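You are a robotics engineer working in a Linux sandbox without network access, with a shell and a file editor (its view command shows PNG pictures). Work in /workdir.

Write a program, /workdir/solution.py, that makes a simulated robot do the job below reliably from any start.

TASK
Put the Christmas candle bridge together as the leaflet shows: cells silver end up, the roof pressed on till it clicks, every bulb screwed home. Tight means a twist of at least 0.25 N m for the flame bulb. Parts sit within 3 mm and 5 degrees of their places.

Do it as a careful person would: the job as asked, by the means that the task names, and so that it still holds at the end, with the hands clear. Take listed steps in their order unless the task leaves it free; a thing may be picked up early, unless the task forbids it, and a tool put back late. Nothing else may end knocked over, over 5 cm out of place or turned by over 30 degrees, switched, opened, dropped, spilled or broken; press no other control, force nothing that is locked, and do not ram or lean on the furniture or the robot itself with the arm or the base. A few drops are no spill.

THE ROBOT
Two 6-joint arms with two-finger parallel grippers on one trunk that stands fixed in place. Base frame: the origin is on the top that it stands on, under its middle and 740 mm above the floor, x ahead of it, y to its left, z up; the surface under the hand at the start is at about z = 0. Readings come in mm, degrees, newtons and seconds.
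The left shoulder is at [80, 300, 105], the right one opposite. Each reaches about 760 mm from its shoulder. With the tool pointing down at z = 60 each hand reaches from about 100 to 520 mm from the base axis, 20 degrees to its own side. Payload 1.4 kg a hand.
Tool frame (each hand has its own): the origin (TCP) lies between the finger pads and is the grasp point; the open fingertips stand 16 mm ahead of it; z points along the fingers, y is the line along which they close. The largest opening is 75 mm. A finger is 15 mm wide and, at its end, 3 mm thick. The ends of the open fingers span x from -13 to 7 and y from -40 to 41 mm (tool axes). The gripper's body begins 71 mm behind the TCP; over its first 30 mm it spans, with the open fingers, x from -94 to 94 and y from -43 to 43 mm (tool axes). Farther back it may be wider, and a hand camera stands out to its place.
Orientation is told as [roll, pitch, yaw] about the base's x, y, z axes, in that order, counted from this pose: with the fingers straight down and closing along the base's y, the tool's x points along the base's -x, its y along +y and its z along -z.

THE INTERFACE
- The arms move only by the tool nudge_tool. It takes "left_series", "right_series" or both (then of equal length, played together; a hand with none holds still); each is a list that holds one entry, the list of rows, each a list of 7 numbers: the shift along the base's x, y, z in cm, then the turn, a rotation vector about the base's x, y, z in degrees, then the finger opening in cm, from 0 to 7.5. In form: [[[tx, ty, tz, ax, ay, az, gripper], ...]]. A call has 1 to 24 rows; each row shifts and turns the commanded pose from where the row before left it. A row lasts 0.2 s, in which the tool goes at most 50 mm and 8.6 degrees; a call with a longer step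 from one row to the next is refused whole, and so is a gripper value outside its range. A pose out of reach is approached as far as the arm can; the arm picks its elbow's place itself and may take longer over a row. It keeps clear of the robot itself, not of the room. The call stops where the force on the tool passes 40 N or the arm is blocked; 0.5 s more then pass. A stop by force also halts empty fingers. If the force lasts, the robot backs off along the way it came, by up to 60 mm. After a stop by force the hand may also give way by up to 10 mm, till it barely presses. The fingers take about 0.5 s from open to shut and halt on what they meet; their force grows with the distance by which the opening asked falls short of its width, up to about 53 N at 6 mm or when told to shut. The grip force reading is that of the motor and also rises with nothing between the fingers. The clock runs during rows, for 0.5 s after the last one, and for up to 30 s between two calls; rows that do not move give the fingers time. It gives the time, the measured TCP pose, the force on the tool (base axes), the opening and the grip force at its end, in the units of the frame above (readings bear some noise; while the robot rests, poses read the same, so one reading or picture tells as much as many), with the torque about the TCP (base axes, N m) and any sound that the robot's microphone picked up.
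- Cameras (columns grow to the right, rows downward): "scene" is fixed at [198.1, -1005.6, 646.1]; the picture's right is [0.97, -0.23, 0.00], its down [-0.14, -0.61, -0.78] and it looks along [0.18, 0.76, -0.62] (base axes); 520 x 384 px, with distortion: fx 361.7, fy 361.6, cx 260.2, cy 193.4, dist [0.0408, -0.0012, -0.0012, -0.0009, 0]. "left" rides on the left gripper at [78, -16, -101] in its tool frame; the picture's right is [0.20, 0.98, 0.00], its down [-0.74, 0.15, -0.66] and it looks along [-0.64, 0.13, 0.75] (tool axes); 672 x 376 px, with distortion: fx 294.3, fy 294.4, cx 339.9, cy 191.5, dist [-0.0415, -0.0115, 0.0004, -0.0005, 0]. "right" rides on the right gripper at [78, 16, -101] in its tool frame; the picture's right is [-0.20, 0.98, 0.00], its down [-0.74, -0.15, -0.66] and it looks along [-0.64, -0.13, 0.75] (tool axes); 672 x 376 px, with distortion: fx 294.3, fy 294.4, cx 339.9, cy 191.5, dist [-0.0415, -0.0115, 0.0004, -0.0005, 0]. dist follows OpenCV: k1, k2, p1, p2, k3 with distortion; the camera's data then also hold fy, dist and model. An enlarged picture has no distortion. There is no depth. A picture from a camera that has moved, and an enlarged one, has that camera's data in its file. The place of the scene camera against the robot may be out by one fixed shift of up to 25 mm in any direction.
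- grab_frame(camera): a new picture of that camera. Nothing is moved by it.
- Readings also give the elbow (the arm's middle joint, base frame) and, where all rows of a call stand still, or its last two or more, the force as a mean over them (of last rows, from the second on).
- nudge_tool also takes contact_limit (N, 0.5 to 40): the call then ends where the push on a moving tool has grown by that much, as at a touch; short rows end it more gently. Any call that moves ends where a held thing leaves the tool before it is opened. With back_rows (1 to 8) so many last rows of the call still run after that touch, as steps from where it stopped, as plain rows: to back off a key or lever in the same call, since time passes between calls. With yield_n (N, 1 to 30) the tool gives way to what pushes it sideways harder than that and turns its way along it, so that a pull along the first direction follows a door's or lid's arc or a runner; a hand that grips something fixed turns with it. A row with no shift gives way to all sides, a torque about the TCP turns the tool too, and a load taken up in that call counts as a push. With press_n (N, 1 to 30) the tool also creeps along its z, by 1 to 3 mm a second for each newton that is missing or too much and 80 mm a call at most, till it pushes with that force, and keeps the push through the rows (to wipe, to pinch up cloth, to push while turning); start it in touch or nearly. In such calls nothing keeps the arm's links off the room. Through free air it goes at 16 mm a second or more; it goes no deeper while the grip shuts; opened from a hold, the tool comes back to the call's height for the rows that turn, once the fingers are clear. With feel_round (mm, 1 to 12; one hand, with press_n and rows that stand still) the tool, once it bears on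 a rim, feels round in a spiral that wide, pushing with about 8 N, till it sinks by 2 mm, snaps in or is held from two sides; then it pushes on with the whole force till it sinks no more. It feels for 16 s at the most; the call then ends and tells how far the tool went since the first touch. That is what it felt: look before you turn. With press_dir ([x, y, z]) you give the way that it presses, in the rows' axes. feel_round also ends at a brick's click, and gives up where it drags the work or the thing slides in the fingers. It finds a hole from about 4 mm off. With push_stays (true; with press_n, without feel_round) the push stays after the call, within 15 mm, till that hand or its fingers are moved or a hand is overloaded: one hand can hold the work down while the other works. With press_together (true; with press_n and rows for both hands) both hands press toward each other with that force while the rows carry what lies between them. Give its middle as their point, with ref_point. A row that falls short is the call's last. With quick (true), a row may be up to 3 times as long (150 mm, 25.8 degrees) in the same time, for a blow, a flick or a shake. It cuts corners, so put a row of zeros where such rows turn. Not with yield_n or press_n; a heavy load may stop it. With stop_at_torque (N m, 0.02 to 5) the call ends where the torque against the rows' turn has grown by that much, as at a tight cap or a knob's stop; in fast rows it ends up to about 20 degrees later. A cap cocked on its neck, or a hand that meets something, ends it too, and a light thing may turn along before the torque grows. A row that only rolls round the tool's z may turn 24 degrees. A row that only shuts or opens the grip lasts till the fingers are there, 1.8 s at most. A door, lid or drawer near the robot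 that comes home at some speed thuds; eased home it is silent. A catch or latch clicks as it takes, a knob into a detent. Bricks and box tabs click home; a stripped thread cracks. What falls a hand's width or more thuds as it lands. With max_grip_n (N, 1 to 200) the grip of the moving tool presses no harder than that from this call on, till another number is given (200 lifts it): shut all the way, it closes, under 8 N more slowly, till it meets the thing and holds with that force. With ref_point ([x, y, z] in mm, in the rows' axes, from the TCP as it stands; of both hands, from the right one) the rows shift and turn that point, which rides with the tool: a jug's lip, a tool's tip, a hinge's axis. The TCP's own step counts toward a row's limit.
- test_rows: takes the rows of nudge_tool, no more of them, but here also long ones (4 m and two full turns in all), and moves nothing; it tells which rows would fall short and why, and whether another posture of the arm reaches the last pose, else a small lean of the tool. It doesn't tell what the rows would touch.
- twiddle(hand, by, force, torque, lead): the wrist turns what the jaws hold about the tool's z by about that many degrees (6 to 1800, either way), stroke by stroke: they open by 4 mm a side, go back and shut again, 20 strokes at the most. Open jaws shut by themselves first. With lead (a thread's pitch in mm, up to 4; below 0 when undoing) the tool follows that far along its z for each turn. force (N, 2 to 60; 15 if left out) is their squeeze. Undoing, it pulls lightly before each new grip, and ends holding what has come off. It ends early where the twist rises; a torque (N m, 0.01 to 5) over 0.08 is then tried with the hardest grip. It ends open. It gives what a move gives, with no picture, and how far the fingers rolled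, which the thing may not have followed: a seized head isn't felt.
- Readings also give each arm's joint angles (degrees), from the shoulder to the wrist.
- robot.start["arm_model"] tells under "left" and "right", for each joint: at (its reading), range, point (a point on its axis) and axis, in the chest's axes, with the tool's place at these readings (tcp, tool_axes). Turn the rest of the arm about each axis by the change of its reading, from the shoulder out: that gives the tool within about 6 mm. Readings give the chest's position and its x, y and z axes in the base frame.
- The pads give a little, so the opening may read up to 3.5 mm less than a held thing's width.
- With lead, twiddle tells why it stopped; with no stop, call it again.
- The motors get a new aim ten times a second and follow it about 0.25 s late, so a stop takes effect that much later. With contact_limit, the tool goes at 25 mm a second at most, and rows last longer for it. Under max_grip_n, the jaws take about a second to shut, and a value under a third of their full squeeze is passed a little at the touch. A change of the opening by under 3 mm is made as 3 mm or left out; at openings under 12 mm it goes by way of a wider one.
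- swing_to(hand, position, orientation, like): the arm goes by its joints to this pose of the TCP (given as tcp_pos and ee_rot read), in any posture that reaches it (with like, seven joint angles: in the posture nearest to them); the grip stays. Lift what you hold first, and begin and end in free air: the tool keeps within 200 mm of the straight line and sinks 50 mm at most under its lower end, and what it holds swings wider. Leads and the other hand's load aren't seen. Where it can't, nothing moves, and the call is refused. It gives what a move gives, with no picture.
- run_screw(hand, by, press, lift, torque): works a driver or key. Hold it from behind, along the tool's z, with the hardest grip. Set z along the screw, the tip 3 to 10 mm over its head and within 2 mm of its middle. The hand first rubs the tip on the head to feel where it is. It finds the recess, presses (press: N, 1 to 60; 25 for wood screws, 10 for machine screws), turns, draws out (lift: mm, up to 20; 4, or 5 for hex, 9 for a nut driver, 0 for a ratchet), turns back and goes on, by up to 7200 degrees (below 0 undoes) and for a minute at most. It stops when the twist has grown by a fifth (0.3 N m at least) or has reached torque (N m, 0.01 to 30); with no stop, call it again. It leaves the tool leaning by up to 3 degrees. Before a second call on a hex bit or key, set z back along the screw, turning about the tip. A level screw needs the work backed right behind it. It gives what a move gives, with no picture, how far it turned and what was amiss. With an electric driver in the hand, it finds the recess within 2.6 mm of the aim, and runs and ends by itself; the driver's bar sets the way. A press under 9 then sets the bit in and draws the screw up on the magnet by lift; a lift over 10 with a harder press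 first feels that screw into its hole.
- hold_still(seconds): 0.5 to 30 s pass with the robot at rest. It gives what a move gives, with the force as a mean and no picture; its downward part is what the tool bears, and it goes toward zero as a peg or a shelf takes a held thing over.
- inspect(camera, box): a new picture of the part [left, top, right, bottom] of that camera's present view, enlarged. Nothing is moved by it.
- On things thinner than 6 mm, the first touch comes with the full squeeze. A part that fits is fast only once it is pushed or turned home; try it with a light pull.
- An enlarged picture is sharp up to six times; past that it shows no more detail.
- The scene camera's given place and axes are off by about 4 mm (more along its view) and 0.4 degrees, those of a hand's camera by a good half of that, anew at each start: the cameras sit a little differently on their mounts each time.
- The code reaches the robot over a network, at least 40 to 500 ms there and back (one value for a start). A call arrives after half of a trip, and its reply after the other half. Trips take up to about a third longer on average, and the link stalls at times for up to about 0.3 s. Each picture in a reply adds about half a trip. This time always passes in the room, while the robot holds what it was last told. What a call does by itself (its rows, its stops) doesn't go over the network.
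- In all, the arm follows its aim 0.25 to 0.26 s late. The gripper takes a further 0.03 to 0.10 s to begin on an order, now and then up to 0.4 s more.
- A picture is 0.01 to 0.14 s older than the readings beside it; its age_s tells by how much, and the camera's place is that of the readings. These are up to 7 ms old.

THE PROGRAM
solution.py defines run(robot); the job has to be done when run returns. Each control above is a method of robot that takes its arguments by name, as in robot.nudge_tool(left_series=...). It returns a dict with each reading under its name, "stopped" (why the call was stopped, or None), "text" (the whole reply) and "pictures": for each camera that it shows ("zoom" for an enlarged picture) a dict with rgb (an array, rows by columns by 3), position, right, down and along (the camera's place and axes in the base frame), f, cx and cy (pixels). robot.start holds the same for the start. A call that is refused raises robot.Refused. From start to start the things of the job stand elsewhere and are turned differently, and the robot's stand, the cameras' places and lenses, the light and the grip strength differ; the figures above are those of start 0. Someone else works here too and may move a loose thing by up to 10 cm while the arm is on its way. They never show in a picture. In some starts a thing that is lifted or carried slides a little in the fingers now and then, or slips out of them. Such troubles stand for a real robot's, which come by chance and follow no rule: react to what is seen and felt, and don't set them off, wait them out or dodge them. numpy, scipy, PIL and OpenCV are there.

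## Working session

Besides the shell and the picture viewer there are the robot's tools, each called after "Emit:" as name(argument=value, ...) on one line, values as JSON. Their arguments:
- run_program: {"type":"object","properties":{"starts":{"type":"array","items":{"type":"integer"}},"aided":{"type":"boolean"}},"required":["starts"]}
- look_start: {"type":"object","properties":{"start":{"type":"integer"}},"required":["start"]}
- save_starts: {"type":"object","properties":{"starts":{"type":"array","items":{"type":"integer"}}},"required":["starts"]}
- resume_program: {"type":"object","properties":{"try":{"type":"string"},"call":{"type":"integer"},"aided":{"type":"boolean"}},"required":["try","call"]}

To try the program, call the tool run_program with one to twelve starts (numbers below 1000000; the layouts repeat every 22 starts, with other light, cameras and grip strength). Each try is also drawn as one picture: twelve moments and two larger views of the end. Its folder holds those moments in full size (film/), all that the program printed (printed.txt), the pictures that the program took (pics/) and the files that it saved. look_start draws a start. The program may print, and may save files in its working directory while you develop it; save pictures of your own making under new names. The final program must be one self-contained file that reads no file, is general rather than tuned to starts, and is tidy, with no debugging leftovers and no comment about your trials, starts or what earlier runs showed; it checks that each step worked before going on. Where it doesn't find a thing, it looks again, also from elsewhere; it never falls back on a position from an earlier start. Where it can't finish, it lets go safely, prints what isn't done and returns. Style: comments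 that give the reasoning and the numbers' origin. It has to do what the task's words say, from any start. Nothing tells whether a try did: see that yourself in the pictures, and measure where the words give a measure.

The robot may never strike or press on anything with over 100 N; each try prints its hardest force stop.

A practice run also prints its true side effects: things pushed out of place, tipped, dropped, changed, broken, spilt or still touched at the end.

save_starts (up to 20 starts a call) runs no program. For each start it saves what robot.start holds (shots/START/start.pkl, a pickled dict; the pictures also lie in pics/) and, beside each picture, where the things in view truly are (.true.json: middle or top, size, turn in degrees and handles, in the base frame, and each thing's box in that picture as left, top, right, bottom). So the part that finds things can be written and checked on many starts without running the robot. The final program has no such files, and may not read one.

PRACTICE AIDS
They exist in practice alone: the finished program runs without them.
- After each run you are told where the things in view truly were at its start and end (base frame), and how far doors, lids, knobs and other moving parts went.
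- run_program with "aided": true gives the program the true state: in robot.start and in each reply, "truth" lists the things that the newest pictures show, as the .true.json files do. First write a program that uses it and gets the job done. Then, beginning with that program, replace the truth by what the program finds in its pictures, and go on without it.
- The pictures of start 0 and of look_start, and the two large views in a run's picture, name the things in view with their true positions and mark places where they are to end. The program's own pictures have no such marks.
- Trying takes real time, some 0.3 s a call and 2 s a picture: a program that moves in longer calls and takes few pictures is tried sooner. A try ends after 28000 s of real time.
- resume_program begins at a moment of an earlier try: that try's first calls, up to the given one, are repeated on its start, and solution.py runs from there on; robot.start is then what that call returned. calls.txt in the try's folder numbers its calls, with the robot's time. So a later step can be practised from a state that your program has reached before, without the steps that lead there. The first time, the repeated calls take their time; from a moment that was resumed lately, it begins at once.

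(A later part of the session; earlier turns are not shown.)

```bash
cd /workdir && cat src/a_base.py src/b_track.py src/c_things.py
```

```text
import contextlib
import copy
import functools
import math

import cv2
import numpy as np
from scipy.spatial import ConvexHull
from scipy.spatial.transform import Rotation

cv2.setNumThreads(1)
HANDS = ("left", "right")
EX, EY, EZ = np.eye(3)
DEG = math.pi / 180


# ---------------------------------------------------------------- geometry (mm, radians)

def rot(v):
    """The rotation matrix of a rotation vector, or a stack of them."""
    v = np.asarray(v, float)
    return cv2.Rodrigues(v)[0] if v.ndim == 1 else Rotation.from_rotvec(v).as_matrix()


def rotvec(R):
    """The rotation vector of R; written out because OpenCV rounds tiny turns to nothing."""
    v = np.array([R[2, 1] - R[1, 2], R[0, 2] - R[2, 0], R[1, 0] - R[0, 1]]) / 2
    s, c = np.linalg.norm(v), (np.trace(R) - 1) / 2
    if c < -0.9:
        return cv2.Rodrigues(np.ascontiguousarray(R))[0].ravel()
    return v * (math.atan2(s, c) / s if s > 1e-9 else 1.0)


def pose(p=(0, 0, 0), R=np.eye(3)):
    """A 4 x 4 pose, or a stack of them."""
    p = np.asarray(p, float)
    T = np.zeros(np.broadcast_shapes(p.shape[:-1], R.shape[:-2]) + (4, 4))
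    T[..., :3, :3], T[..., :3, 3], T[..., 3, 3] = R, p, 1.0
    return T


def inv(T):
    R = np.swapaxes(T[..., :3, :3], -1, -2)
    return pose(-(R @ T[..., :3, 3:])[..., 0], R)


def apply(T, X):
    """Points carried by a pose; a stack of poses gives a stack of point sets."""
    X = np.asarray(X, float) @ np.swapaxes(T[..., :3, :3], -1, -2)
    return X + (T[:3, 3] if T.ndim == 2 else T[..., None, :3, 3])


def unit(v):
    v = np.asarray(v, float)
    return v / np.maximum(np.linalg.norm(v, axis=-1, keepdims=True), 1e-12)


def norm(v):
    return float(np.linalg.norm(v))


def cross(a, b):
    return a[..., [1, 2, 0]] * b[..., [2, 0, 1]] - a[..., [2, 0, 1]] * b[..., [1, 2, 0]]


def angle(a, b):
    return math.atan2(norm(cross(a, b)), float(np.dot(a, b)))


def wrap(a):
    return (a + math.pi) % (2 * math.pi) - math.pi


def turn_between(a, b):
    """The smallest rotation that takes direction a to direction b."""
    n = cross(a, b)
    if norm(n) < 1e-9:
        n = cross(a, EX if abs(a[0]) < 0.9 else EY)
    return rot(unit(n) * angle(a, b))


def shifted(T, d):
    return pose(T[..., :3, 3] + d, T[..., :3, :3])


def turned(T, v, about):
    """T turned by the rotation vector v about a point."""
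    return pose(about, rot(v)) @ shifted(T, -np.asarray(about))


def moved(T, step):
    """T shifted by step[:3] and turned about its own origin by step[3:]."""
    return pose(T[:3, 3] + step[:3], rot(step[3:]) @ T[:3, :3])


def gap(A, B):
    """The step that leads from pose A to pose B."""
    return np.concatenate([B[:3, 3] - A[:3, 3], rotvec(B[:3, :3] @ A[:3, :3].T)])


def on_table(x, y, yaw=0.0):
    return pose((x, y, 0), rot(EZ * yaw))


def yaw_of(T):
    return math.atan2(T[1, 0], T[0, 0])


DOWN = np.diag([-1.0, 1.0, -1.0])


def tool_axes(heading, lean=0.0):
    """Tool axes: the hand's camera looks toward `heading`, and the fingers lean that way from straight down."""
    return rot(np.multiply.outer(heading, EZ)) @ rot(np.multiply.outer(lean, -EY)) @ DOWN


def read_pose(reply, hand):
    roll, pitch, yaw = np.radians(reply[hand + "_ee_rot"])
    return pose(reply[hand + "_tcp_pos"], rot(EZ * yaw) @ rot(EY * pitch) @ rot(EX * roll) @ DOWN)


# ---------------------------------------------------------------- kinematics

class Chain:
    """One arm's kinematics. The link lengths are those of robot.start["arm_model"] folded back to zero angles.

    Its third joint never moves and is left out. All methods also take stacks."""
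    SHOULDER, UPPER, FORE, WRIST, REACH, OFFSET = 20.0, 264.0, (-60.0, 245.0), 74.0, 166.3, 44.0

    def __init__(self, start, hand):
        model = start["arm_model"][hand]
        self.sign = 1.0 if hand == "right" else -1.0
        self.foot = np.array([*model["point"][0][:2], start["chest position"][2]]).round()
        self.limits = np.radians(np.delete(np.array(model["range"], float), 2, axis=0))

    def frames(self, q):
        """The tool's pose, and a point on and the direction of each joint's axis."""
        s, q = self.sign, np.asarray(q)[..., None]
        q1, q2, q3, q4, q5, q6 = (q[..., k, :] for k in range(6))
        out, n = np.cos(q1) * EX + s * np.sin(q1) * EY, np.cos(q1) * EY - s * np.sin(q1) * EX

        def tipped(a):
            return out * np.sin(a) + EZ * np.cos(a), out * np.cos(a) - EZ * np.sin(a)

        shoulder = self.foot + self.SHOULDER * out
        elbow = shoulder + self.UPPER * tipped(q2)[0]
        u, v = tipped(q2 + q3)
        wrist = elbow + self.FORE[1] * u + self.FORE[0] * v
        u, v = tipped(q2 + q3 + q4)
        centre = wrist + self.WRIST * u
        z = u * np.sin(q5) + s * n * np.cos(q5)
        w = cross(z, v)
        x, y = v * np.cos(q6) + s * w * np.sin(q6), w * np.cos(q6) - s * v * np.sin(q6)
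        return (pose(centre + self.REACH * z + self.OFFSET * x, np.stack([x, y, z], -1)),
                np.stack([self.foot + 0 * n, shoulder, elbow, wrist, centre, centre], -2),
                np.stack([s * EZ + 0 * n, n, n, n, s * v, s * z], -2))

    def forward(self, q):
        return self.frames(q)[0]

    def inverse(self, T, strict=False):
        """Joint angles with the elbow up, limits unchecked. Out of reach they are the nearest, or NaN if `strict`."""
        s = self.sign
        x, y, z = (T[..., :3, k] for k in range(3))
        centre = T[..., :3, 3] - self.REACH * z - self.OFFSET * x - self.foot
        q1 = np.arctan2(centre[..., 1], centre[..., 0])
        c, d = np.cos(q1), np.sin(q1)
        z_out, z_across = z[..., 0] * c + z[..., 1] * d, z[..., 1] * c - z[..., 0] * d
        pitch = np.arctan2(z_out, z[..., 2]) % (2 * math.pi)
        q5 = np.arctan2(np.hypot(z_out, z[..., 2]), s * z_across)
        r = np.hypot(centre[..., 0], centre[..., 1]) - self.WRIST * np.sin(pitch) - self.SHOULDER
        h = centre[..., 2] - self.WRIST * np.cos(pitch)
        fore = math.hypot(*self.FORE)
        bend = (r * r + h * h - self.UPPER ** 2 - fore ** 2) / (2 * self.UPPER * fore)
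        bend = np.arccos(np.where(strict & (np.abs(bend) > 1), np.nan, bend.clip(-1, 1)))
        q2 = np.arctan2(r, h) - np.arctan2(fore * np.sin(bend), self.UPPER + fore * np.cos(bend))
        q3 = bend - math.atan2(*self.FORE)
        v = np.stack([c * np.cos(pitch), d * np.cos(pitch), -np.sin(pitch)], -1)
        q6 = s * np.arctan2(-(y * v).sum(-1), (x * v).sum(-1))
        return np.stack([s * q1, q2, q3, wrap(pitch - q2 - q3), q5, q6], -1)


# ---------------------------------------------------------------- shapes

class Solid:
    """A convex piece of a thing: corners for its outline, faces for what it hides."""

    def __init__(self, corners, colour=None, coarse=None):
        self.corners, self.colour = np.array(corners, float), colour
        faces = ConvexHull(self.corners if coarse is None else coarse).equations
        self.faces = np.unique(faces.round(4), axis=0)
        self.centre = (self.corners.min(0) + self.corners.max(0)) / 2
        self.radius = np.linalg.norm(self.corners - self.centre, axis=1).max()

    def entry(self, eye, rays):
        """After how many of its own lengths each ray from the eye enters this solid; infinite if it passes by."""
        rate, room = rays @ self.faces[:, :3].T, -(self.faces[:, :3] @ eye + self.faces[:, 3])
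        t = room / np.where(np.abs(rate) < 1e-9, 1e-9, rate)
        enter, leave = np.where(rate < 0, t, 0).max(1), np.where(rate >= 0, t, np.inf).min(1)
        return np.where(enter < leave, enter, np.inf)

    def hides(self, eye, X):
        """Which points lie behind this solid by more than 1 mm, seen from the eye."""
        return self.entry(eye, X - eye) < 1 - 1.0 / np.linalg.norm(X - eye, axis=1)

    def distance(self, X):
        """A lower bound of the points' distance from the solid; below zero inside."""
        return (X @ self.faces[:, :3].T + self.faces[:, 3]).max(-1)


class Rim:
    """The round mouth of a hole, seen from the side that `facing` points to along z."""

    def __init__(self, centre, radius, colour, facing=1):
        self.centre, self.radius, self.colour, self.facing = np.array(centre, float), radius, colour, facing
        self.corners = ring(radius, 0, 32) + centre


def slab(lo, hi):
    """A box to keep clear of: its pose, half sizes and the radius of its upright edges."""
    lo, hi = np.array(lo, float), np.array(hi, float)
    return pose((lo + hi) / 2), (hi - lo) / 2 - (2, 2, 0), 2.0


def rod(radius, a, b):
    a, b = np.array(a, float), np.array(b, float)
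    return pose((a + b) / 2, turn_between(EZ, b - a)), EZ * norm(b - a) / 2, radius


def ring(radius, z, n):
    a = np.arange(n) * 2 * math.pi / n
    return np.c_[radius * np.cos(a), radius * np.sin(a), np.full(n, float(z))]


def lathe(profile, colour=None, at=(0, 0, 0)):
    """A turned solid from (radius, z) pairs."""
    fine, coarse = (np.vstack([ring(r, z, n) for r, z in profile]) + at for n in (40, 12))
    return Solid(fine, colour, coarse)


def block(lo, hi, colour=None, bevel=0.0):
    lo, hi = np.array(lo, float), np.array(hi, float)
    signs = np.array([[i, j, k] for i in (-1, 1) for j in (-1, 1) for k in (-1, 1)])
    sharp = (lo + hi) / 2 + signs * (hi - lo) / 2
    if not bevel:
        return Solid(sharp, colour)
    fan = np.array([unit([i, j, k]) for i in (0, 1) for j in (0, 1) for k in (0, 1) if i + j + k])
    return Solid(np.vstack([c + bevel * s * (fan - 1) for c, s in zip(sharp, signs)]), colour, sharp)


# ---------------------------------------------------------------- pictures

def feature(rgb, colour):
    """A measure that is higher on a thing of this colour than on what surrounds it; ratios, so light matters little."""
    r, g, b = rgb[..., 0] + 4, rgb[..., 1] + 4, rgb[..., 2] + 4
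    if colour == "red":
        return np.clip((1 - np.maximum(g, b) / r - 0.3) / 0.3, 0, 1)
    if colour in ("dark", "slate"):
        return -np.log(np.maximum(np.maximum(r, g), b))
    if colour == "white":
        return np.log(np.minimum(np.minimum(r, g), b)) - 3 * np.clip(b / r - 1, 0, 0.3)
    if colour == "yellow":
        return np.clip((1 - b / g - 0.05) / 0.6, -0.2, 1)
    if colour == "wood":
        return np.clip((1 - b / g + 0.15) / 0.45, 0, 1)
    if colour == "green":
        return np.clip(1 - r / g, -0.8, 0.5) - np.log(b)  # a cell's shiny edges mirror the table, but darker
    return 0.7 * np.log(g) - np.clip(np.log(b / r) / 0.35, 0, 1)


HAND_FOCUS, TABLE_BLUE = 294.3, np.array([107.0, 130.0, 151.0])


def balance(data):
    """Gains that take out a camera's cast and brightness; the bluest fifth of what is not dark is the table."""
    rgb = data["rgb"][::3, ::3].reshape(-1, 3) + 1.0
    rgb = rgb[rgb[:, 1] > 60]
    blue = np.log(rgb[:, 2] / rgb[:, 0])
    return TABLE_BLUE / np.median(rgb[np.abs(blue - np.percentile(blue, 85)) < 0.07], 0)


class Picture:
    """An undistorted picture; T is the camera's pose (right, down, along) as well as it is known."""
    maps = {}

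    def __init__(self, data, gains=(1, 1, 1)):
        rgb = np.ascontiguousarray(data["rgb"])
        self.h, self.w = rgb.shape[:2]
        self.f, self.c = float(data["f"]), np.array([data["cx"], data["cy"]], float)
        if "dist" in data:
            key = (self.w, self.f, *self.c, *data["dist"])
            if key not in self.maps:
                K, flat = ([[self.f, 0, self.c[0]], [0, fy, self.c[1]], [0, 0, 1]] for fy in (data["fy"], self.f))
                self.maps[key] = cv2.initUndistortRectifyMap(np.array(K), np.array(data["dist"], float), None,
                                                             np.array(flat), (self.w, self.h), cv2.CV_32FC1)
            rgb = cv2.remap(rgb, *self.maps[key], cv2.INTER_CUBIC, borderMode=cv2.BORDER_REPLICATE)
            self.c -= 0.64  # so that whole and enlarged pictures of one view lie on each other
        self.rgb, self.enlarged = rgb * np.array(gains, np.float32), "dist" not in data
        u, _, v = np.linalg.svd(np.array([data["right"], data["down"], data["along"]], float).T)
        self.given = pose(data["position"], u @ v)
        self.T = self.given
        self.covered = np.zeros((self.h, self.w), np.uint8)

    def pixels(self, C):
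        return self.c + self.f * C[..., :2] / np.maximum(C[..., 2:], 1.0)

    def project(self, X):
        return self.pixels(apply(inv(self.T), X))

    def scale(self, X):
        """Pixels to a millimetre at the point X."""
        return self.f / max((X - self.T[:3, 3]) @ self.T[:3, 2], 0.5 * norm(X - self.T[:3, 3]), 1.0)

    def window(self, uv, half, scale):
        """A square part of this view to draw in, and the affine map that leads there."""
        view, corner = copy.copy(self), np.round(uv - half)
        view.f, view.c = self.f * scale, (self.c - corner) * scale
        view.w = view.h = int(2 * half * scale) + 1
        return view, np.c_[np.eye(2), -corner] * scale

    def rays(self, uv):
        d = (np.asarray(uv, float) - self.c) / self.f
        return np.concatenate([d, np.ones_like(d[..., :1])], -1) @ self.T[:3, :3].T

    def on_level(self, uv, z):
        d = self.rays(uv)
        return self.T[:3, 3] + d * (z - self.T[2, 3]) / np.minimum(d[..., 2:], -1e-3)

    def shows(self, uv, border=3):
        """Which pixels lie in the picture and are not covered by the hand's own fingers."""
        u, v = np.round(uv[..., 0]).astype(int), np.round(uv[..., 1]).astype(int)
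        ok = (u >= border) & (v >= border) & (u < self.w - border) & (v < self.h - border)
        return ok & (self.covered[np.clip(v, 0, self.h - 1), np.clip(u, 0, self.w - 1)] == 0)

    def outline(self, corners, T):
        """The outline of a convex solid at pose T, as points in the camera's axes; None if it is out of sight."""
        C = apply(inv(self.T) @ T, corners)
        near = 0.3 * np.linalg.norm(C, axis=1).min() + 1
        front = C[:, 2] > near
        if front.sum() < 3:
            return None
        if not front.all():
            a, b = C[front][::1 + front.sum() // 30, None], C[~front][None, ::1 + (~front).sum() // 30]
            cut = a + (b - a) * (a[..., 2:] - near) / (a[..., 2:] - b[..., 2:])
            C = np.vstack([C[front], cut.reshape(-1, 3)])
        uv = self.pixels(C)
        if (uv.max(0) < 0).any() or (uv.min(0) > (self.w, self.h)).any():
            return None
        return C[cv2.convexHull(uv.astype(np.float32), returnPoints=False).ravel()]

    def paint(self, mask, solids, T, value=1, margin=0):
        for s in solids:
            C = self.outline(s.corners, T) if isinstance(s, Solid) else None
            if C is not None:
                uv = self.pixels(C).clip(-8e3, 8e3) + margin
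                cv2.fillConvexPoly(mask, np.round(uv * 8).astype(np.int32), value, shift=3)
        return mask

    def blank(self):
        return np.zeros((self.h, self.w), np.uint8)

    def grown(self, mask, by):
        """The mask made wider by so many pixels of a whole picture, or narrower if that is below zero."""
< truncated lines 364-397 >
... np.roll(uv, -1, 0) - uv
        length = np.linalg.norm(side, axis=1) + 1e-9
        ends = np.cumsum(length)
        at = np.arange(spacing / 2, ends[-1], min(spacing, ends[-1] / 16))
        i = np.searchsorted(ends, at)
        j = (i + 1) % len(C)
        t = (1 - (ends[i] - at) / length[i])[:, None]
        t = t * C[i, 2:] / (t * C[i, 2:] + (1 - t) * C[j, 2:])
        P, n = C[i] + t * (C[j] - C[i]), np.c_[side[i, 1], -side[i, 0]] / length[i, None]
        p = pic.pixels(P)
        ok = pic.shows(p + 2 * n) & pic.shows(p - 2 * n)
        found.append((apply(to_thing, P[ok]), p[ok], n[ok], np.full(ok.sum(), k)))
    if not found:
        return np.zeros((0, 3)), np.zeros((0, 2)), np.zeros((0, 2)), np.zeros(0, int)
    X, uv, n, owner = (np.concatenate(a) for a in zip(*found))
    keep = np.ones(len(X), bool)
    # An outline in front of another piece of its own colour does not show.
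    for colour in {pieces[k].colour for k in polygons}:
        same = [k for k in polygons if pieces[k].colour == colour]
        if len(same) > 1:
            mask = pic.blank()
            for k in same:
                cv2.fillConvexPoly(mask, np.round(polygons[k].clip(-8e3, 8e3) * 8).astype(np.int32), 1, shift=3)
            u, v = np.round(uv + 2.5 * n).astype(int).clip(0, (pic.w - 1, pic.h - 1)).T
            keep &= ~(np.isin(owner, same) & (mask[v, u] > 0))
    for solids, S in [(pieces, T), *others]:
        M = inv(S) @ T
        e, Y = apply(M, eye), apply(M, X)
        rays = (Y - e) / np.linalg.norm(Y - e, axis=1)[:, None]
        for k, s in enumerate(solids):
            if isinstance(s, Solid):
                d = s.centre - e
                near = keep & (d @ d - (rays @ d) ** 2 < s.radius ** 2)
                if solids is pieces:
                    near &= owner != k
                if near.any():
                    keep[near] = ~s.hides(e, Y[near])
    return X[keep], uv[keep], n[keep], owner[keep]


def find_edges(pic, uv, n, colours, reach):
    """For each point, how far along its normal the colour's edge lies, and whether one was found."""
    steps = np.arange(-reach - 3, reach + 4)
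    at = (uv[:, None] + steps[None, :, None] * n[:, None]).astype(np.float32)
    along = np.c_[-n[:, 1], n[:, 0]].astype(np.float32)[:, None]
    rgb = sum(cv2.remap(pic.rgb, at + k * along, None, cv2.INTER_LINEAR, borderMode=cv2.BORDER_REPLICATE)
              for k in (-1, 0, 1)) / 3
    F = np.zeros(rgb.shape[:2], np.float32)
    for colour in set(colours):
        rows = colours == colour
        F[rows] = feature(rgb[rows], colour)

    def drop(values):
        return (values[:, 1:-5] + values[:, 2:-4] - values[:, 4:-2] - values[:, 5:-1]) / 2

    fall = np.minimum(drop(F), 0.9) + 0.05 * (F[:, 2:-4] - F[:, 4:-2])
    # From close by any sharp step will do for an edge; so too for the roof, which may be lighter than its own shadow.
    if pic.enlarged or "slate" in colours:
        change = np.linalg.norm(drop(np.log(rgb + 4)), axis=-1)
        fall = np.maximum(fall, np.minimum(2.2 * change, 0.17 + 0.3 * change))
    fall = fall * pic.shows(at[:, 5:-1]) * pic.shows(at[:, 1:-5])
    best = np.argmax(fall * (1 - 0.5 * (steps[3:-3] / (reach + 1)) ** 2), 1)
    rows = np.arange(len(uv))
    # The share of the inner colour in the pixels across the edge places it to a fraction of a pixel.
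    window = rgb[rows[:, None], best[:, None] + np.arange(7)]
    inner, outer = window[:, :2].mean(1), window[:, 5:].mean(1)
    step = inner - outer
    share = np.einsum("nkc,nc->nk", window[:, 1:6] - outer[:, None], step) / ((step * step).sum(1)[:, None] + 1e-3)
    good = (fall[rows, best] > 0.17) & (np.linalg.norm(step, axis=1) > 7)
    return best - reach - 2.5 + share.clip(-0.1, 1.1).sum(1), good


class Fit:
    """A fitted pose: info is the inverse covariance of (shift, turn about the thing's origin) in base axes."""

    def __init__(self, T, info, hits, total):
        self.T, self.info, self.hits, self.total = T, info, hits, total
        self.share = hits / max(total, 1)


def fit_edges(views, pieces, T, doubt, reaches, begin=None):
    """Move a model until its edges lie on those in the pictures.

    views holds (picture, what else stands in it); doubt is the covariance of the pose given; reaches are the search
    widths, from coarse to fine. Their unit is a pixel, or 0.2 mm if that is more: the models are no better."""
    start, prior, T = T, np.linalg.inv(doubt), T if begin is None else begin
    names = np.array([str(s.colour) for s in pieces])
    info, hits, total = np.zeros((6, 6)), 0, 0
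    for reach in reaches:
        J, miss, total = [], [], 0
        for pic, others in views:
            grain = max(1.0, 0.2 * pic.scale(T[:3, 3]))
            X, uv, n, owner = edge_points(pic, pieces, T, others, 4 * grain)
            total += len(X)
            if len(X) == 0:
                continue
            d, good = find_edges(pic, uv, n, names[owner], round(reach * grain))
            arm = X[good] @ T[:3, :3].T
            C = apply(inv(pic.T), arm + T[:3, 3])
            g = np.c_[n[good], -(n[good] * C[:, :2]).sum(1) / C[:, 2]] * pic.f / C[:, 2:] @ pic.T[:3, :3].T
            J.append(np.c_[g / grain, cross(arm, g) / grain, np.ones(len(g))])
            miss.append(d[good] / grain)
        if sum(len(m) for m in miss) < 6:
            return Fit(T, np.zeros((6, 6)), 0, total)
        J, miss = np.vstack(J), np.concatenate(miss)
        away = gap(start, T)
        move = np.zeros(7)
        for scale in np.geomspace(reach, max(0.2 * reach, 0.7), 5):
            r = miss - J @ move
            # Neighbouring edge points share their errors, so many count for little more than twenty.
            w = 1 / (1 + (r / scale) ** 2) ** 2 / max(0.5, 0.1 * reach) ** 2 / (1 + len(r) / 20)
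            # The seventh unknown lets blur move all edges in or out by half a unit, which is then not taken for depth.
            full = (J * w[:, None]).T @ J + np.diag([0] * 6 + [1 / 0.5 ** 2])
            move = np.linalg.solve(full + np.pad(prior, (0, 1)), J.T @ (w * miss) - np.r_[prior @ away, 0])
        info = full[:6, :6] - np.outer(full[:6, 6], full[6, :6]) / full[6, 6]
        T = moved(T, move[:6])
        hits = int((np.abs(miss - J @ move) < 1.3).sum())
    return Fit(T, info, hits, total)


def match_outline(pic, kind, votes, uv, extent):
    """Resting poses within `extent` pixels of uv whose outline suits the votes (1 for, -1 against), with scores up to 1.

    The best of each rest and half turn is given, best first."""
    size = kind.radius * pic.scale(pic.on_level(uv, 20))
    view, warp = pic.window(uv, 1.5 * size + extent, min(1.0, (14 + kind.radius / 6) / size))
    field = cv2.warpAffine(votes, warp, (view.w, view.h))
    trim = [s for s in kind.pieces if s.colour != kind.pieces[0].colour and s.centre[2] > kind.pieces[0].centre[2]]
    best = {}
    for k, (rest, period) in enumerate(kind.rests):
        centre = apply(rest, kind.pieces[0].centre)
        X = pic.on_level(uv, centre[2])
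        for yaw in np.arange(0, period + 1e-3 * (period == 0), min(15 * DEG, 20 / kind.radius)):
            T = pose(X, rot(EZ * yaw)) @ shifted(rest, -centre)
            inner = view.paint(view.paint(view.blank(), kind.body, T), trim, T, 0)
            outer = cv2.dilate(inner, np.ones((3, 3), np.uint8), iterations=3)
            if inner.sum() < 8:
                continue
            u, v, w, h = cv2.boundingRect(outer)
            outer -= cv2.dilate(inner, np.ones((3, 3), np.uint8))
            stencil = (inner / inner.sum() - outer / max(outer.sum(), 1)).astype(np.float32)[v:v + h, u:u + w] / 2
            _, score, _, corner = cv2.minMaxLoc(cv2.matchTemplate(field, stencil, cv2.TM_CCORR))
            if score > best.get((k, yaw // math.pi), (0, 0))[1]:
                best[k, yaw // math.pi] = shifted(T, view.on_level(view.project(X) + corner - (u, v), centre[2]) - X), score
    return sorted(best.values(), key=lambda match: -match[1])


def spread(shift, turn, R=np.eye(3)):
    """The covariance of a pose from standard errors (mm, degrees) along the axes R."""
    B = np.kron(np.eye(2), R)
    return B @ np.diag(np.r_[np.ones(3) * shift, np.ones(3) * turn * DEG] ** 2) @ B.T


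# ---------------------------------------------------------------- the things (sizes fitted to enlarged pictures, mm)

class Kind:
    """A kind of thing, with its origin in the middle of its foot and z up its axis.

    pieces are what it shows, prisms what it takes up, and shade its colour class. Each rest is a way that it can lie
    on the table: a pose, and the turn about the upright after which it looks the same again (0: it is round)."""

    def __init__(self, name, count, shade, pieces, prisms, rests, width=0.0):
        self.name, self.count, self.shade, self.pieces, self.prisms = name, count, shade, pieces, prisms
        self.rests, self.width, self.seats, self.on_bridge = rests, width, (), pieces
        self.body = [s for s in pieces if s.colour in (pieces[0].colour, "silver")]
        corners = np.vstack([s.corners for s in pieces])
        self.low, self.high = corners.min(0), corners.max(0)
        self.centre, self.radius = (self.low + self.high) / 2, norm(self.high - self.low) / 2
        rng, body = np.random.default_rng(0), pieces[0]
        self.face = np.prod(np.sort(np.ptp(body.corners, axis=0))[1:])
        a, b = body.corners[rng.integers(len(body.corners), size=(2, 48))]
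        self.inside = body.centre + 0.85 * (a + rng.random((48, 1)) * (b - a) - body.centre)

    def balls_at(self, T):
        """Balls that fill it out when it is carried at the pose T."""
        size = self.high - self.low
        r = size.min() / 2
        counts = np.ceil((size - 2 * r) / r - 0.1).astype(int) + 1
        X = np.stack(np.meshgrid(*map(np.linspace, self.low + r, self.high - r, counts)), -1).reshape(-1, 3)
        if self.rests[0][1] == 0 and size[0] > size[2]:
            X = ring(size[0] / 2 - r, r, 12)
        return np.c_[apply(T, X), np.full(len(X), r * 1.1)]


def lowest(kind, T):
    return min(apply(T, s.corners)[:, 2].min() for s in kind.pieces)


def lying(radius):
    return pose((0, 0, radius), rot(EY * math.pi / 2))


def holder(name, half, height, seats, more, prisms=()):
    lo, hi = (-half[0], -half[1], 0), (*half, height)
    kind = Kind(name, 1, "wood", [block(lo, hi, "wood", 1), *more], [slab(lo, hi), *prisms], [(pose(), math.pi)])
    kind.seats = seats
    return kind


# The bridge's axes: origin on the table under the middle post, x away from the cottage, y along the row.
STEPS = [np.array([0.0, 72.0 * k, 86.9 - 24.0 * abs(k)]) for k in range(-2, 3)]
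POST, PLATE_TOP, EAVES, LIP = 65.9, 16.7, 44.3, 50.9
COTTAGE = np.array([-69.8, 0, 0])
CELL_HOLES = [COTTAGE + (0, y, LIP) for y in (-16, 16)]

RED_PARTS = [block((-97, -189, 0), (29, 189, PLATE_TOP), "red", 1.5)] + [
    block((-23.3, y - 35.4, 13), (23.3, y + 35.4, z), "red", 1.5) for _, y, z in STEPS]
WHITE_PARTS = [block(COTTAGE + (-20.8, -33.9, PLATE_TOP), COTTAGE + (20.8, 33.9, EAVES), "white"),
               block(COTTAGE + (-17.4, -30.2, EAVES), COTTAGE + (17.4, 30.2, LIP), "white")]
BRIDGE = Kind("bridge", 1, "red",
              RED_PARTS + WHITE_PARTS + [lathe([(7, 0), (7, POST)], "dark", s) for s in STEPS]
              + [Rim(s + EZ * POST, 5.5, "dark") for s in STEPS] + [Rim(c, 7.6, "dark") for c in CELL_HOLES],
              [slab(s.corners.min(0), s.corners.max(0)) for s in RED_PARTS + WHITE_PARTS]
              + [rod(7, s, s + EZ * POST) for s in STEPS], [(pose(), 2 * math.pi)])

CELL = Kind("cell", 2, "cell", [lathe([(6.85, 0), (6.85, 33.4)], "green"), lathe([(6.95, 33.4), (6.95, 47.5)]),
                                lathe([(6.95, 47.5), (6.95, 48.3)], "silver")],
            [rod(7, (0, 0, 0), (0, 0, 50))], [(pose(), 0), (lying(7), 2 * math.pi)], 14)
ROOF = Kind("roof", 1, "dark",
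            [Solid([(x, y, z) for x, z in ((-21.2, 0), (21.2, 0), (-21.2, 24.3), (21.2, 24.3), (0, 40.7))
                    for y in (-34.2, 34.2)], "slate")],
            [slab((-21.2, -34.2, 0), (21.2, 34.2, 29)), slab((-13, -34.2, 0), (13, 34.2, 41))], [(pose(), math.pi)], 42)
DISH = Kind("dish", 5, "warm", [lathe([(20.65, 0), (20.65, 10.8)], "yellow")], [rod(21, (0, 0, 0), (0, 0, 12))],
            [(pose(), 0)], 42)
DISH.on_bridge = [lathe([(20.65, 0), (20.65, 10.8)]), Rim((0, 0, 10.8), 20.65, "yellow")]  # there its wall mirrors the red
SLEEVE = Kind("sleeve", 5, "white",
              [lathe([(10.8, 0), (10.8, 61.2)], "white"), Rim((0, 0, 61.2), 7.7, "dark"), Rim((0, 0, 0), 7.7, "dark", -1)],
              [rod(11, (0, 0, 0), (0, 0, 62))], [(pose(), 0), (lying(11), math.pi)], 22)
BULB = Kind("bulb", 5, "warm",
            [lathe([(7.3, 9.6), (9.7, 13.8), (10.3, 20), (10.3, 27.7), (7.8, 37.6), (1.3, 54)], "yellow"),
             lathe([(4.4, 0.5), (4.4, 9.6)])],
            [rod(4.5, (0, 0, 0), (0, 0, 54)), rod(10.4, (0, 0, 10), (0, 0, 33)), rod(8.5, (0, 0, 33), (0, 0, 44))],
            [(lying(10.3), 2 * math.pi)], 21)
PARTS = (CELL, ROOF, DISH, SLEEVE, BULB)

ROW = 47.8 * np.arange(-2, 3)
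HOLDERS = (holder("bulb strip", (22, 119), 17.8, [(BULB, (0, y, 9)) for y in ROW], [Rim((0, y, 17.8), 4.9, "dark") for y in ROW]),
           holder("peg strip", (21.4, 119), 11.8, [(SLEEVE, (0, y, 12)) for y in ROW],
                  [lathe([(6.4, 11.8), (6.4, 33.1)], "wood", (0, y, 0)) for y in ROW], [rod(6.5, (0, y, 0), (0, y, 33.5)) for y in ROW]),
           holder("cell block", (19.9, 42), 22.1, [(CELL, (0, y, 5)) for y in (-21, 21)],
                  [Rim((0, y, 22.1), 7.7, "dark") for y in (-21, 21)]))

# The leaflet stands like a tent; its origin is in the middle of the front edge. Sizes include 8 mm to spare.
LEAFLET = Kind("leaflet", 1, "white", [Solid([(x, y, z) for x, z in ((-8, 0), (148, 273), (160, 273), (260, 0))
                                             for y in (-221, 221)])],
               [(pose((0, 0, 0), rot(EY * 30 * DEG)) @ T, half, r) for T, half, r in [slab((-7, -221, -10), (60, 221, 312))]]
               + [slab((120, -221, 0), (260, 221, 200))], [(pose(), 2 * math.pi)])
TABLE = np.array([(-470, -690), (350, 690)])  # in the bridge's axes; a wall stands behind its far edge

# A finger's sections: z, the x of its two edges, and the y of its two faces counted from the pad.
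FINGER = np.array([(16, 6.5, -5.6, -0.1, 2.9), (-10.1, 7, -27.3, 0.5, 6.8), (-53.9, 8, -55.3, 2.8, 24), (-70, 8.4, -72, 2, 24)])
LINK = Kind("stretch of an arm", 0, None, [lathe([(30, -42), (46, -15), (46, 15), (30, 42)])], [], [])
CARRIAGE = [block((-94, -46, -100), (16, 46, -66))]


def fingers(opening):
    pieces = []
    for side in (-1, 1):
        cuts = [[(x, side * (opening / 2 + y), z) for x in (near, far) for y in (inner, outer)]
                for z, near, far, inner, outer in FINGER]
        pieces += [Solid(cuts[0] + cuts[1], "dark"), Solid(cuts[1] + cuts[2] + cuts[3], "dark")]
    return pieces
```

```bash
cd /workdir && sed -n 178,222p src/b_track.py; cat src/d_belief.py src/e_room.py
```

```text
    def blank(self):
        return np.zeros((self.h, self.w), np.uint8)

    def grown(self, mask, by):
        """The mask made wider by so many pixels of a whole picture, or narrower if that is below zero."""
        kernel = cv2.getStructuringElement(cv2.MORPH_ELLIPSE, (2 * round(abs(by) * self.f / HAND_FOCUS) + 1,) * 2)
        return (cv2.dilate if by > 0 else cv2.erode)(mask.astype(np.uint8), kernel)

    def shades(self):
        """Which pixels have the colour of each kind of thing, after the table's blue was balanced to TABLE_BLUE."""
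        r, g, b = np.moveaxis(cv2.GaussianBlur(self.rgb, (0, 0), 0.7) + 4, -1, 0)
        red = np.maximum(g, b) < 0.62 * r
        green = (r + b < 1.76 * g) & (r < 0.8 * g) & (b < 1.08 * g)
        gold = (b < 0.56 * g) & ~red & (r > 0.85 * g)
        wood = (b < 0.82 * g) & ~gold & ~red & (r > g)
        return dict(red=red, green=green, gold=gold, wood=wood, warm=gold | wood | (red & (b < 0.6 * g)),
                    cell=green | ((b > 0.72 * r) & (b < 1.2 * r) & (g > 72)),
                    table=(b > 1.25 * r) & ~green & (g > 60), white=(b > 0.87 * r) & (b < 1.17 * r) & (g > 72),
                    dark=(b > r) & (b < 1.32 * r) & (g < 105))


# ---------------------------------------------------------------- fitting a model's edges to pictures

def edge_points(pic, pieces, T, others, spacing):
    """Points (thing's axes), outward normals (picture) and colours of the edges that the camera can see."""
    to_thing = inv(T) @ pic.T
    eye = to_thing[:3, 3]
    found, polygons = [], {}
    for k, s in enumerate(pieces):
        if isinstance(s, Rim) and s.facing * unit(eye - s.centre)[2] < 0.25:
            continue
        C = pic.outline(s.corners, T) if s.colour else None
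        if C is None or len(C) < 3:
            continue
        uv = pic.pixels(C)
        if isinstance(s, Solid):
            polygons[k] = uv
        side = np.roll(uv, -1, 0) - uv
        length = np.linalg.norm(side, axis=1) + 1e-9
        ends = np.cumsum(length)
        at = np.arange(spacing / 2, ends[-1], min(spacing, ends[-1] / 16))
        i = np.searchsorted(ends, at)
        j = (i + 1) % len(C)


# ---------------------------------------------------------------- what is known, and how well

class Arm(Chain):
    """An arm together with the errors of its readings, which are some millimetres and degrees.

    The errors are a pose of the foot, a pose of the camera on the wrist, and five terms for each joint: an offset,
    an eccentric encoder (sine, cosine), sag under the links' weight, and a rest that only holds nearby."""
    WEIGHTS = np.array([12.0, 10.0, 4.5, 3.5, 7.0])  # newtons; rough values do, since the sag per N m is learned
    NEARBY, NEARBY_RANGE = 0.08 * DEG, 10 * DEG
    DOUBT = np.r_[[12, 12, 8], np.radians(np.r_[[1.5] * 3, [1, 1, 1, 3, 3, 3], [0.25] * 12, [0, .1, .1, .5, .5, .5]]),
                  [NEARBY] * 6, [4, 4, 4], np.radians([1.5] * 3)]

    def __init__(self, start, hand):
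        super().__init__(start, hand)
        self.hand = hand
        self.base, self.slack = pose(self.foot), np.zeros((5, 6))
        self.camera = inv(read_pose(start, hand)) @ Picture(start["pictures"][hand]).given
        self.tcp = inv(self.camera)  # the point between the pads, as the camera sees it
        self.q = self.inverse(read_pose(start, hand))

    def terms(self, q):
        T, points, axes = self.frames(q)
        middles = np.concatenate([(points[..., 1:5, :] + points[..., 2:6, :]) / 2,
                                  points[..., 5:, :] + 70 * T[..., None, :3, 2]], -2)
        carried = np.triu(np.ones((6, 5)), -1) * self.WEIGHTS / 1000
        moments = carried @ middles - carried.sum(1)[:, None] * points
        torque = moments[..., 0] * axes[..., 1] - moments[..., 1] * axes[..., 0]
        return np.stack([np.ones_like(q), np.sin(q), np.cos(q), torque, np.ones_like(q)], -2)

    def links(self, q):
        """For joint readings q: the camera's true pose, and the joints' true points and axes."""
        T, points, axes = self.frames(q + (self.terms(q) * self.slack).sum(-2))
        B = self.base @ pose(-self.foot)
        return B @ T @ self.camera, apply(B, points), axes @ B[:3, :3].T

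    def eye(self, q=None):
        return self.links(self.q if q is None else q)[0]

    def tool(self, q=None):
        return self.eye(q) @ self.tcp

    def solve(self, T):
        """The joint readings at which the tool truly stands at T; NaN where it cannot."""
        true = self.inverse(pose(self.foot) @ inv(self.base) @ T @ inv(self.camera @ self.tcp), strict=True)
        q = true - self.slack[0]
        for _ in range(2):
            q = true - (self.terms(q) * self.slack).sum(-2)
        return q

    def leeway(self, q):
        """How far the nearest joint is from its limit; the elbow counts as stretched 12 degrees before it is."""
        low = np.maximum(self.limits[:, 0], np.radians([-180, -180, 26, -180, -180, -180]))
        return np.nan_to_num(np.minimum(q - low, self.limits[:, 1] - q).min(-1), nan=-9.0)

    def effect(self, X):
        """How each error term moves a thing at X that rides with the camera."""
        eye, points, axes = self.links(self.q)

        def about(directions, origins):
            return np.vstack([cross(directions, X - origins).T, directions.T])

        joints = about(axes, points)
        return np.hstack([np.eye(6)[:, :3], about(np.eye(3), self.base[:3, 3]), *(joints * t for t in self.terms(self.q)),
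                          np.vstack([eye[:3, :3], np.zeros((3, 3))]), about(eye[:3, :3].T, eye[:3, 3])])

    def amend(self, step):
        self.base = moved(self.base, step[:6])
        self.slack = self.slack + step[6:36].reshape(5, 6)
        self.camera = self.camera @ pose(step[36:39], rot(step[39:]))


class Thing:
    """Something on the table. `holder` is the arm that carries it, and `grip` its pose in that tool's axes."""

    def __init__(self, kind, T):
        self.kind, self.T = kind, T
        self.holder = self.grip = self.grip_doubt = self.hold = self.place = None
        self.sightings = self.misses = self.failures = 0

    def amend(self, step):
        self.T = moved(self.T, step)


class Belief:
    """A Kalman filter over the arms' errors and the things' poses: every look at a thing also calibrates the arm."""

    def __init__(self):
        self.members, self.P = [], np.zeros((0, 0))

    def add(self, member, cov):
        n = len(self.P)
        self.P = np.pad(self.P, (0, len(cov)))
        self.P[n:, n:] = cov
        member.slot = np.arange(n, len(self.P))
        self.members.append(member)

    def remove(self, member):
        if member in self.members:
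            self.members.remove(member)
            self.P = np.delete(np.delete(self.P, member.slot, 0), member.slot, 1)
            for other in self.members:
                other.slot = other.slot - len(member.slot) * (other.slot[0] > member.slot[0])

    def doubt(self, member):
        return self.P[np.ix_(member.slot, member.slot)]

    def loosen(self, member, cov):
        self.P[np.ix_(member.slot, member.slot)] += cov

    def arrive(self, arm, q):
        """The arm now reads q: what only held near its last posture fades."""
        if norm(q - arm.q) > 1e-6:
            keep = 0.97 * np.exp(-np.abs(q - arm.q) / arm.NEARBY_RANGE)
            nearby = arm.slot[30:36]
            self.P[nearby] *= keep[:, None]
            self.P[:, nearby] *= keep
            self.P[nearby, nearby] += (1 - keep ** 2) * arm.NEARBY ** 2
            arm.slack[4] *= keep
            arm.q = q

    def seen_from(self, arm, thing):
        """How the thing's pose against the arm's camera hangs on the unknowns, and that pose's covariance."""
        H = np.zeros((6, len(self.P)))
        H[:, thing.slot] = np.eye(6)
        if arm:
            H[:, arm.slot] = -arm.effect(thing.T[:3, 3])
        return H, H @ self.P @ H.T

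    def absorb(self, H, S, step, info):
        """Take in a fit that began with the covariance S, moved by `step` and brought the information `info`."""
        gain = np.linalg.solve(S, H @ self.P).T
        self.P -= gain @ (S - np.linalg.inv(np.linalg.inv(S) + info)) @ gain.T
        self.P = (self.P + self.P.T) / 2
        change = gain @ step
        for member in self.members:
            member.amend(change[member.slot])

    def pin(self, arm, thing, T, cov):
        """The thing is at T, within that covariance: in the room, or against the arm's hand if one is given."""
        H, S = self.seen_from(arm, thing)
        self.absorb(H, S, S @ np.linalg.solve(S + cov, gap(thing.T, T)), np.linalg.inv(cov))


# ---------------------------------------------------------------- keeping clear

def balls_between(a, b, radius, count):
    return np.c_[np.linspace(a, b, count), np.full(count, radius)]


def hand_balls(sign, opening):
    """The gripper as balls (x, y, z, radius) in the tool's axes; small and close at the tips, where room is tight."""
    balls = []
    for z, count in ((14.5, 3), (8, 3), (1, 4), (-6, 5), (-13, 5), (-22, 5), (-33, 4), (-45, 4), (-58, 4)):
        r = np.interp(-z, -FINGER[:, 0], FINGER[:, 4]) / 2
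        far = max(-7 - 0.8 * (16 - z), -30) - 1.3 * max(-13 - z, 0)
        for y in (opening / 2 + r, -opening / 2 - r):
            balls.append(balls_between((7 - r, y, z), (far + r, y, z), r, count))
    for x in (-78, -52, -26, -2):
        balls.append(balls_between((x, -30, -85), (x, 30, -85), 15, 4))
    balls.append(balls_between((-44, 0, -112), (-44, 0, -166), 38, 3))
    balls.append(balls_between((5, 6 * sign, -115), (66, 14 * sign, -112), 10, 4))
    balls.append([(84, 16 * sign, -108, 18)])
    return np.vstack(balls)


def arm_balls(points, axes):
    """Upper arm, forearm and wrist as balls; the forearm leaves the elbow 60 mm to one side."""
    _, shoulder, elbow, wrist, centre, _ = np.moveaxis(points, -2, 0)
    along, across = unit(wrist - elbow), cross(unit(wrist - elbow), axes[..., 2, :])
    bend = elbow + 14.3 * along + 58.3 * across
    spans = ((shoulder, elbow, (0.5, 0.67, 0.83, 1)), (bend, wrist, (0, 0.17, 0.33, 0.5, 0.67, 0.83, 1)), (wrist, centre, (0.5,)),
             (centre, centre + 45 * cross(unit(centre - wrist), axes[..., 3, :]), (1,)))
    X = np.stack([a + s * (b - a) for a, b, shares in spans for s in shares], -2)
    return X, np.array([44.0, 44, 44, 52, 48] + [40] * 8)


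class Room:
    """What one arm has to keep clear of: the table's top, and prisms with rounded edges (T, half sizes, radius).

    Its hand also stays above the height `floor`."""

    def __init__(self, arm, prisms, floor=0.0):
        self.arm, self.prisms, self.floor = arm, [], floor
        for T, half, radius in prisms:
            extent = np.abs(T[:3, :3]) @ (half + (radius, radius, 0))
            self.prisms.append((inv(T), half, radius, T[:3, 3] - extent, T[:3, 3] + extent))

    def distances(self, X, radii, far=30.0):
        """For each set of balls in the stack X, how far it is from each prism, counted up to `far`."""
        sets, radii = len(X), np.tile(radii, len(X))
        X = X.reshape(-1, 3)
        found = np.full((sets, len(self.prisms)), far)
        low, high = X.T - radii - far, X.T + radii + far
        all_low, all_high = low.min(1), high.max(1)
        for k, (M, half, radius, lo, hi) in enumerate(self.prisms):
            if (all_low > hi).any() or (all_high < lo).any():
                continue
            near = np.flatnonzero((low[2] < hi[2]) & (low[0] < hi[0]) & (high[0] > lo[0]) & (low[1] < hi[1]) & (high[1] > lo[1]))
            out = np.abs(apply(M, X[near])) - half
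            side, end = np.hypot(np.maximum(out[:, 0], 0), np.maximum(out[:, 1], 0)) - radius, out[:, 2]
            d = np.full(len(X), far)
            d[near] = np.hypot(np.maximum(side, 0), np.maximum(end, 0)) + np.minimum(np.maximum(side, end), 0) - radii[near]
            found[:, k] = d.reshape(sets, -1).min(1)
        return found

    def clearances(self, Q, balls):
        """For each posture, how far the arm and the balls on its tool are from each prism, from itself, and last from the floor.

        What is far from the fingertips is less exactly known and modelled, so it is counted up to 5 mm larger."""
        eye, points, axes = self.arm.links(Q)
        X = apply(eye @ self.arm.tcp, balls[:, :3])
        radii = balls[:, 3] + np.clip((-balls[:, 2] - 20) / 15, 0, 5)
        links, thick = arm_balls(points, axes)
        own = np.linalg.norm(X[:, ::4, None] - links[:, None, :4], axis=-1) - radii[::4, None] - thick[:4]
        return np.c_[self.distances(np.concatenate([X, links], 1), np.r_[radii, thick]), own.min((1, 2)),
                     (links[..., 2] - thick).min(1), (X[..., 2] - radii).min(1) - self.floor]

    def clearance(self, Q, balls):
        return self.clearances(Q, balls).min(1) if len(Q) else np.zeros(0)


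LEVERS = np.array([450.0, 450, 350, 260, 210, 130])  # about how far the hand's outermost part goes for a radian


def length(dq):
    return np.linalg.norm(dq * LEVERS, axis=-1)


def find_route(room, start, goal, balls, rng, margin=14.0):
    """Corners of a free way in joint space, or None. Two trees grow toward each other, then corners are cut."""
    ends = np.array([start, goal])
    tight = room.clearances(ends, balls) - 1  # what is close at either end may be left or neared along a slope

    def free_share(a, b):
        count = int(length(b - a) / 9) + 2
        Q = np.linspace(a, b, count)
        need = np.minimum((tight + 0.12 * length(Q[:, None] - ends)[..., None]).min(1), margin)
        hit = np.flatnonzero((room.clearances(Q, balls) < need).any(1))
        return 1.0 if len(hit) == 0 else max(hit[0] - 2, 0) / count

    def grow(tree, toward, most):
        k = int(np.argmin(length(np.array([q for q, _ in tree]) - toward)))
        a = tree[k][0]
        b = a + (toward - a) * min(1.0, most / max(length(toward - a), 1e-6))
        share = free_share(a, b)
        if share > 0:
            tree.append((a + share * (b - a), k))
        return share

    def branch(tree):
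        k, way = len(tree) - 1, []
        while k is not None:
            way.append(tree[k][0])
            k = tree[k][1]
        return way

    if free_share(start, goal) == 1:
        return [start, goal]
    trees, limits = ([(start, None)], [(goal, None)]), room.arm.limits + np.radians([4, -4])
    for turn in range(700):
        mine, other = trees[turn % 2], trees[1 - turn % 2]
        # Samples lie between the ends, with the arm drawn back and up, and spread wider as the search goes on.
        sample = start + rng.random(6) * (goal - start) - rng.random() * np.radians([0, 30, 10, 0, 0, 0])
        sample = np.clip(sample + rng.normal(size=6) * (0.15 + turn / 400), *limits.T)
        if grow(mine, sample, 250) > 0 and grow(other, mine[-1][0], 9e3) == 1:
            break
    else:
        return None
    way = branch(trees[0])[::-1] + branch(trees[1])[1:]
    for _ in range(25):
        i, j = np.sort(rng.choice(len(way) - 1, 2))
        a, b = (way[k] + rng.random() * (way[k + 1] - way[k]) for k in (i, j))
        if i < j and free_share(a, b) == 1:
            way = way[:i + 1] + [a, b] + way[j + 1:]
    corners, i = [start], 0
    while i < len(way) - 1:
        i = next(j for j in range(len(way) - 1, i, -1) if j == i + 1 or free_share(way[i], way[j]) == 1)
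        corners.append(way[i])
    return corners
```

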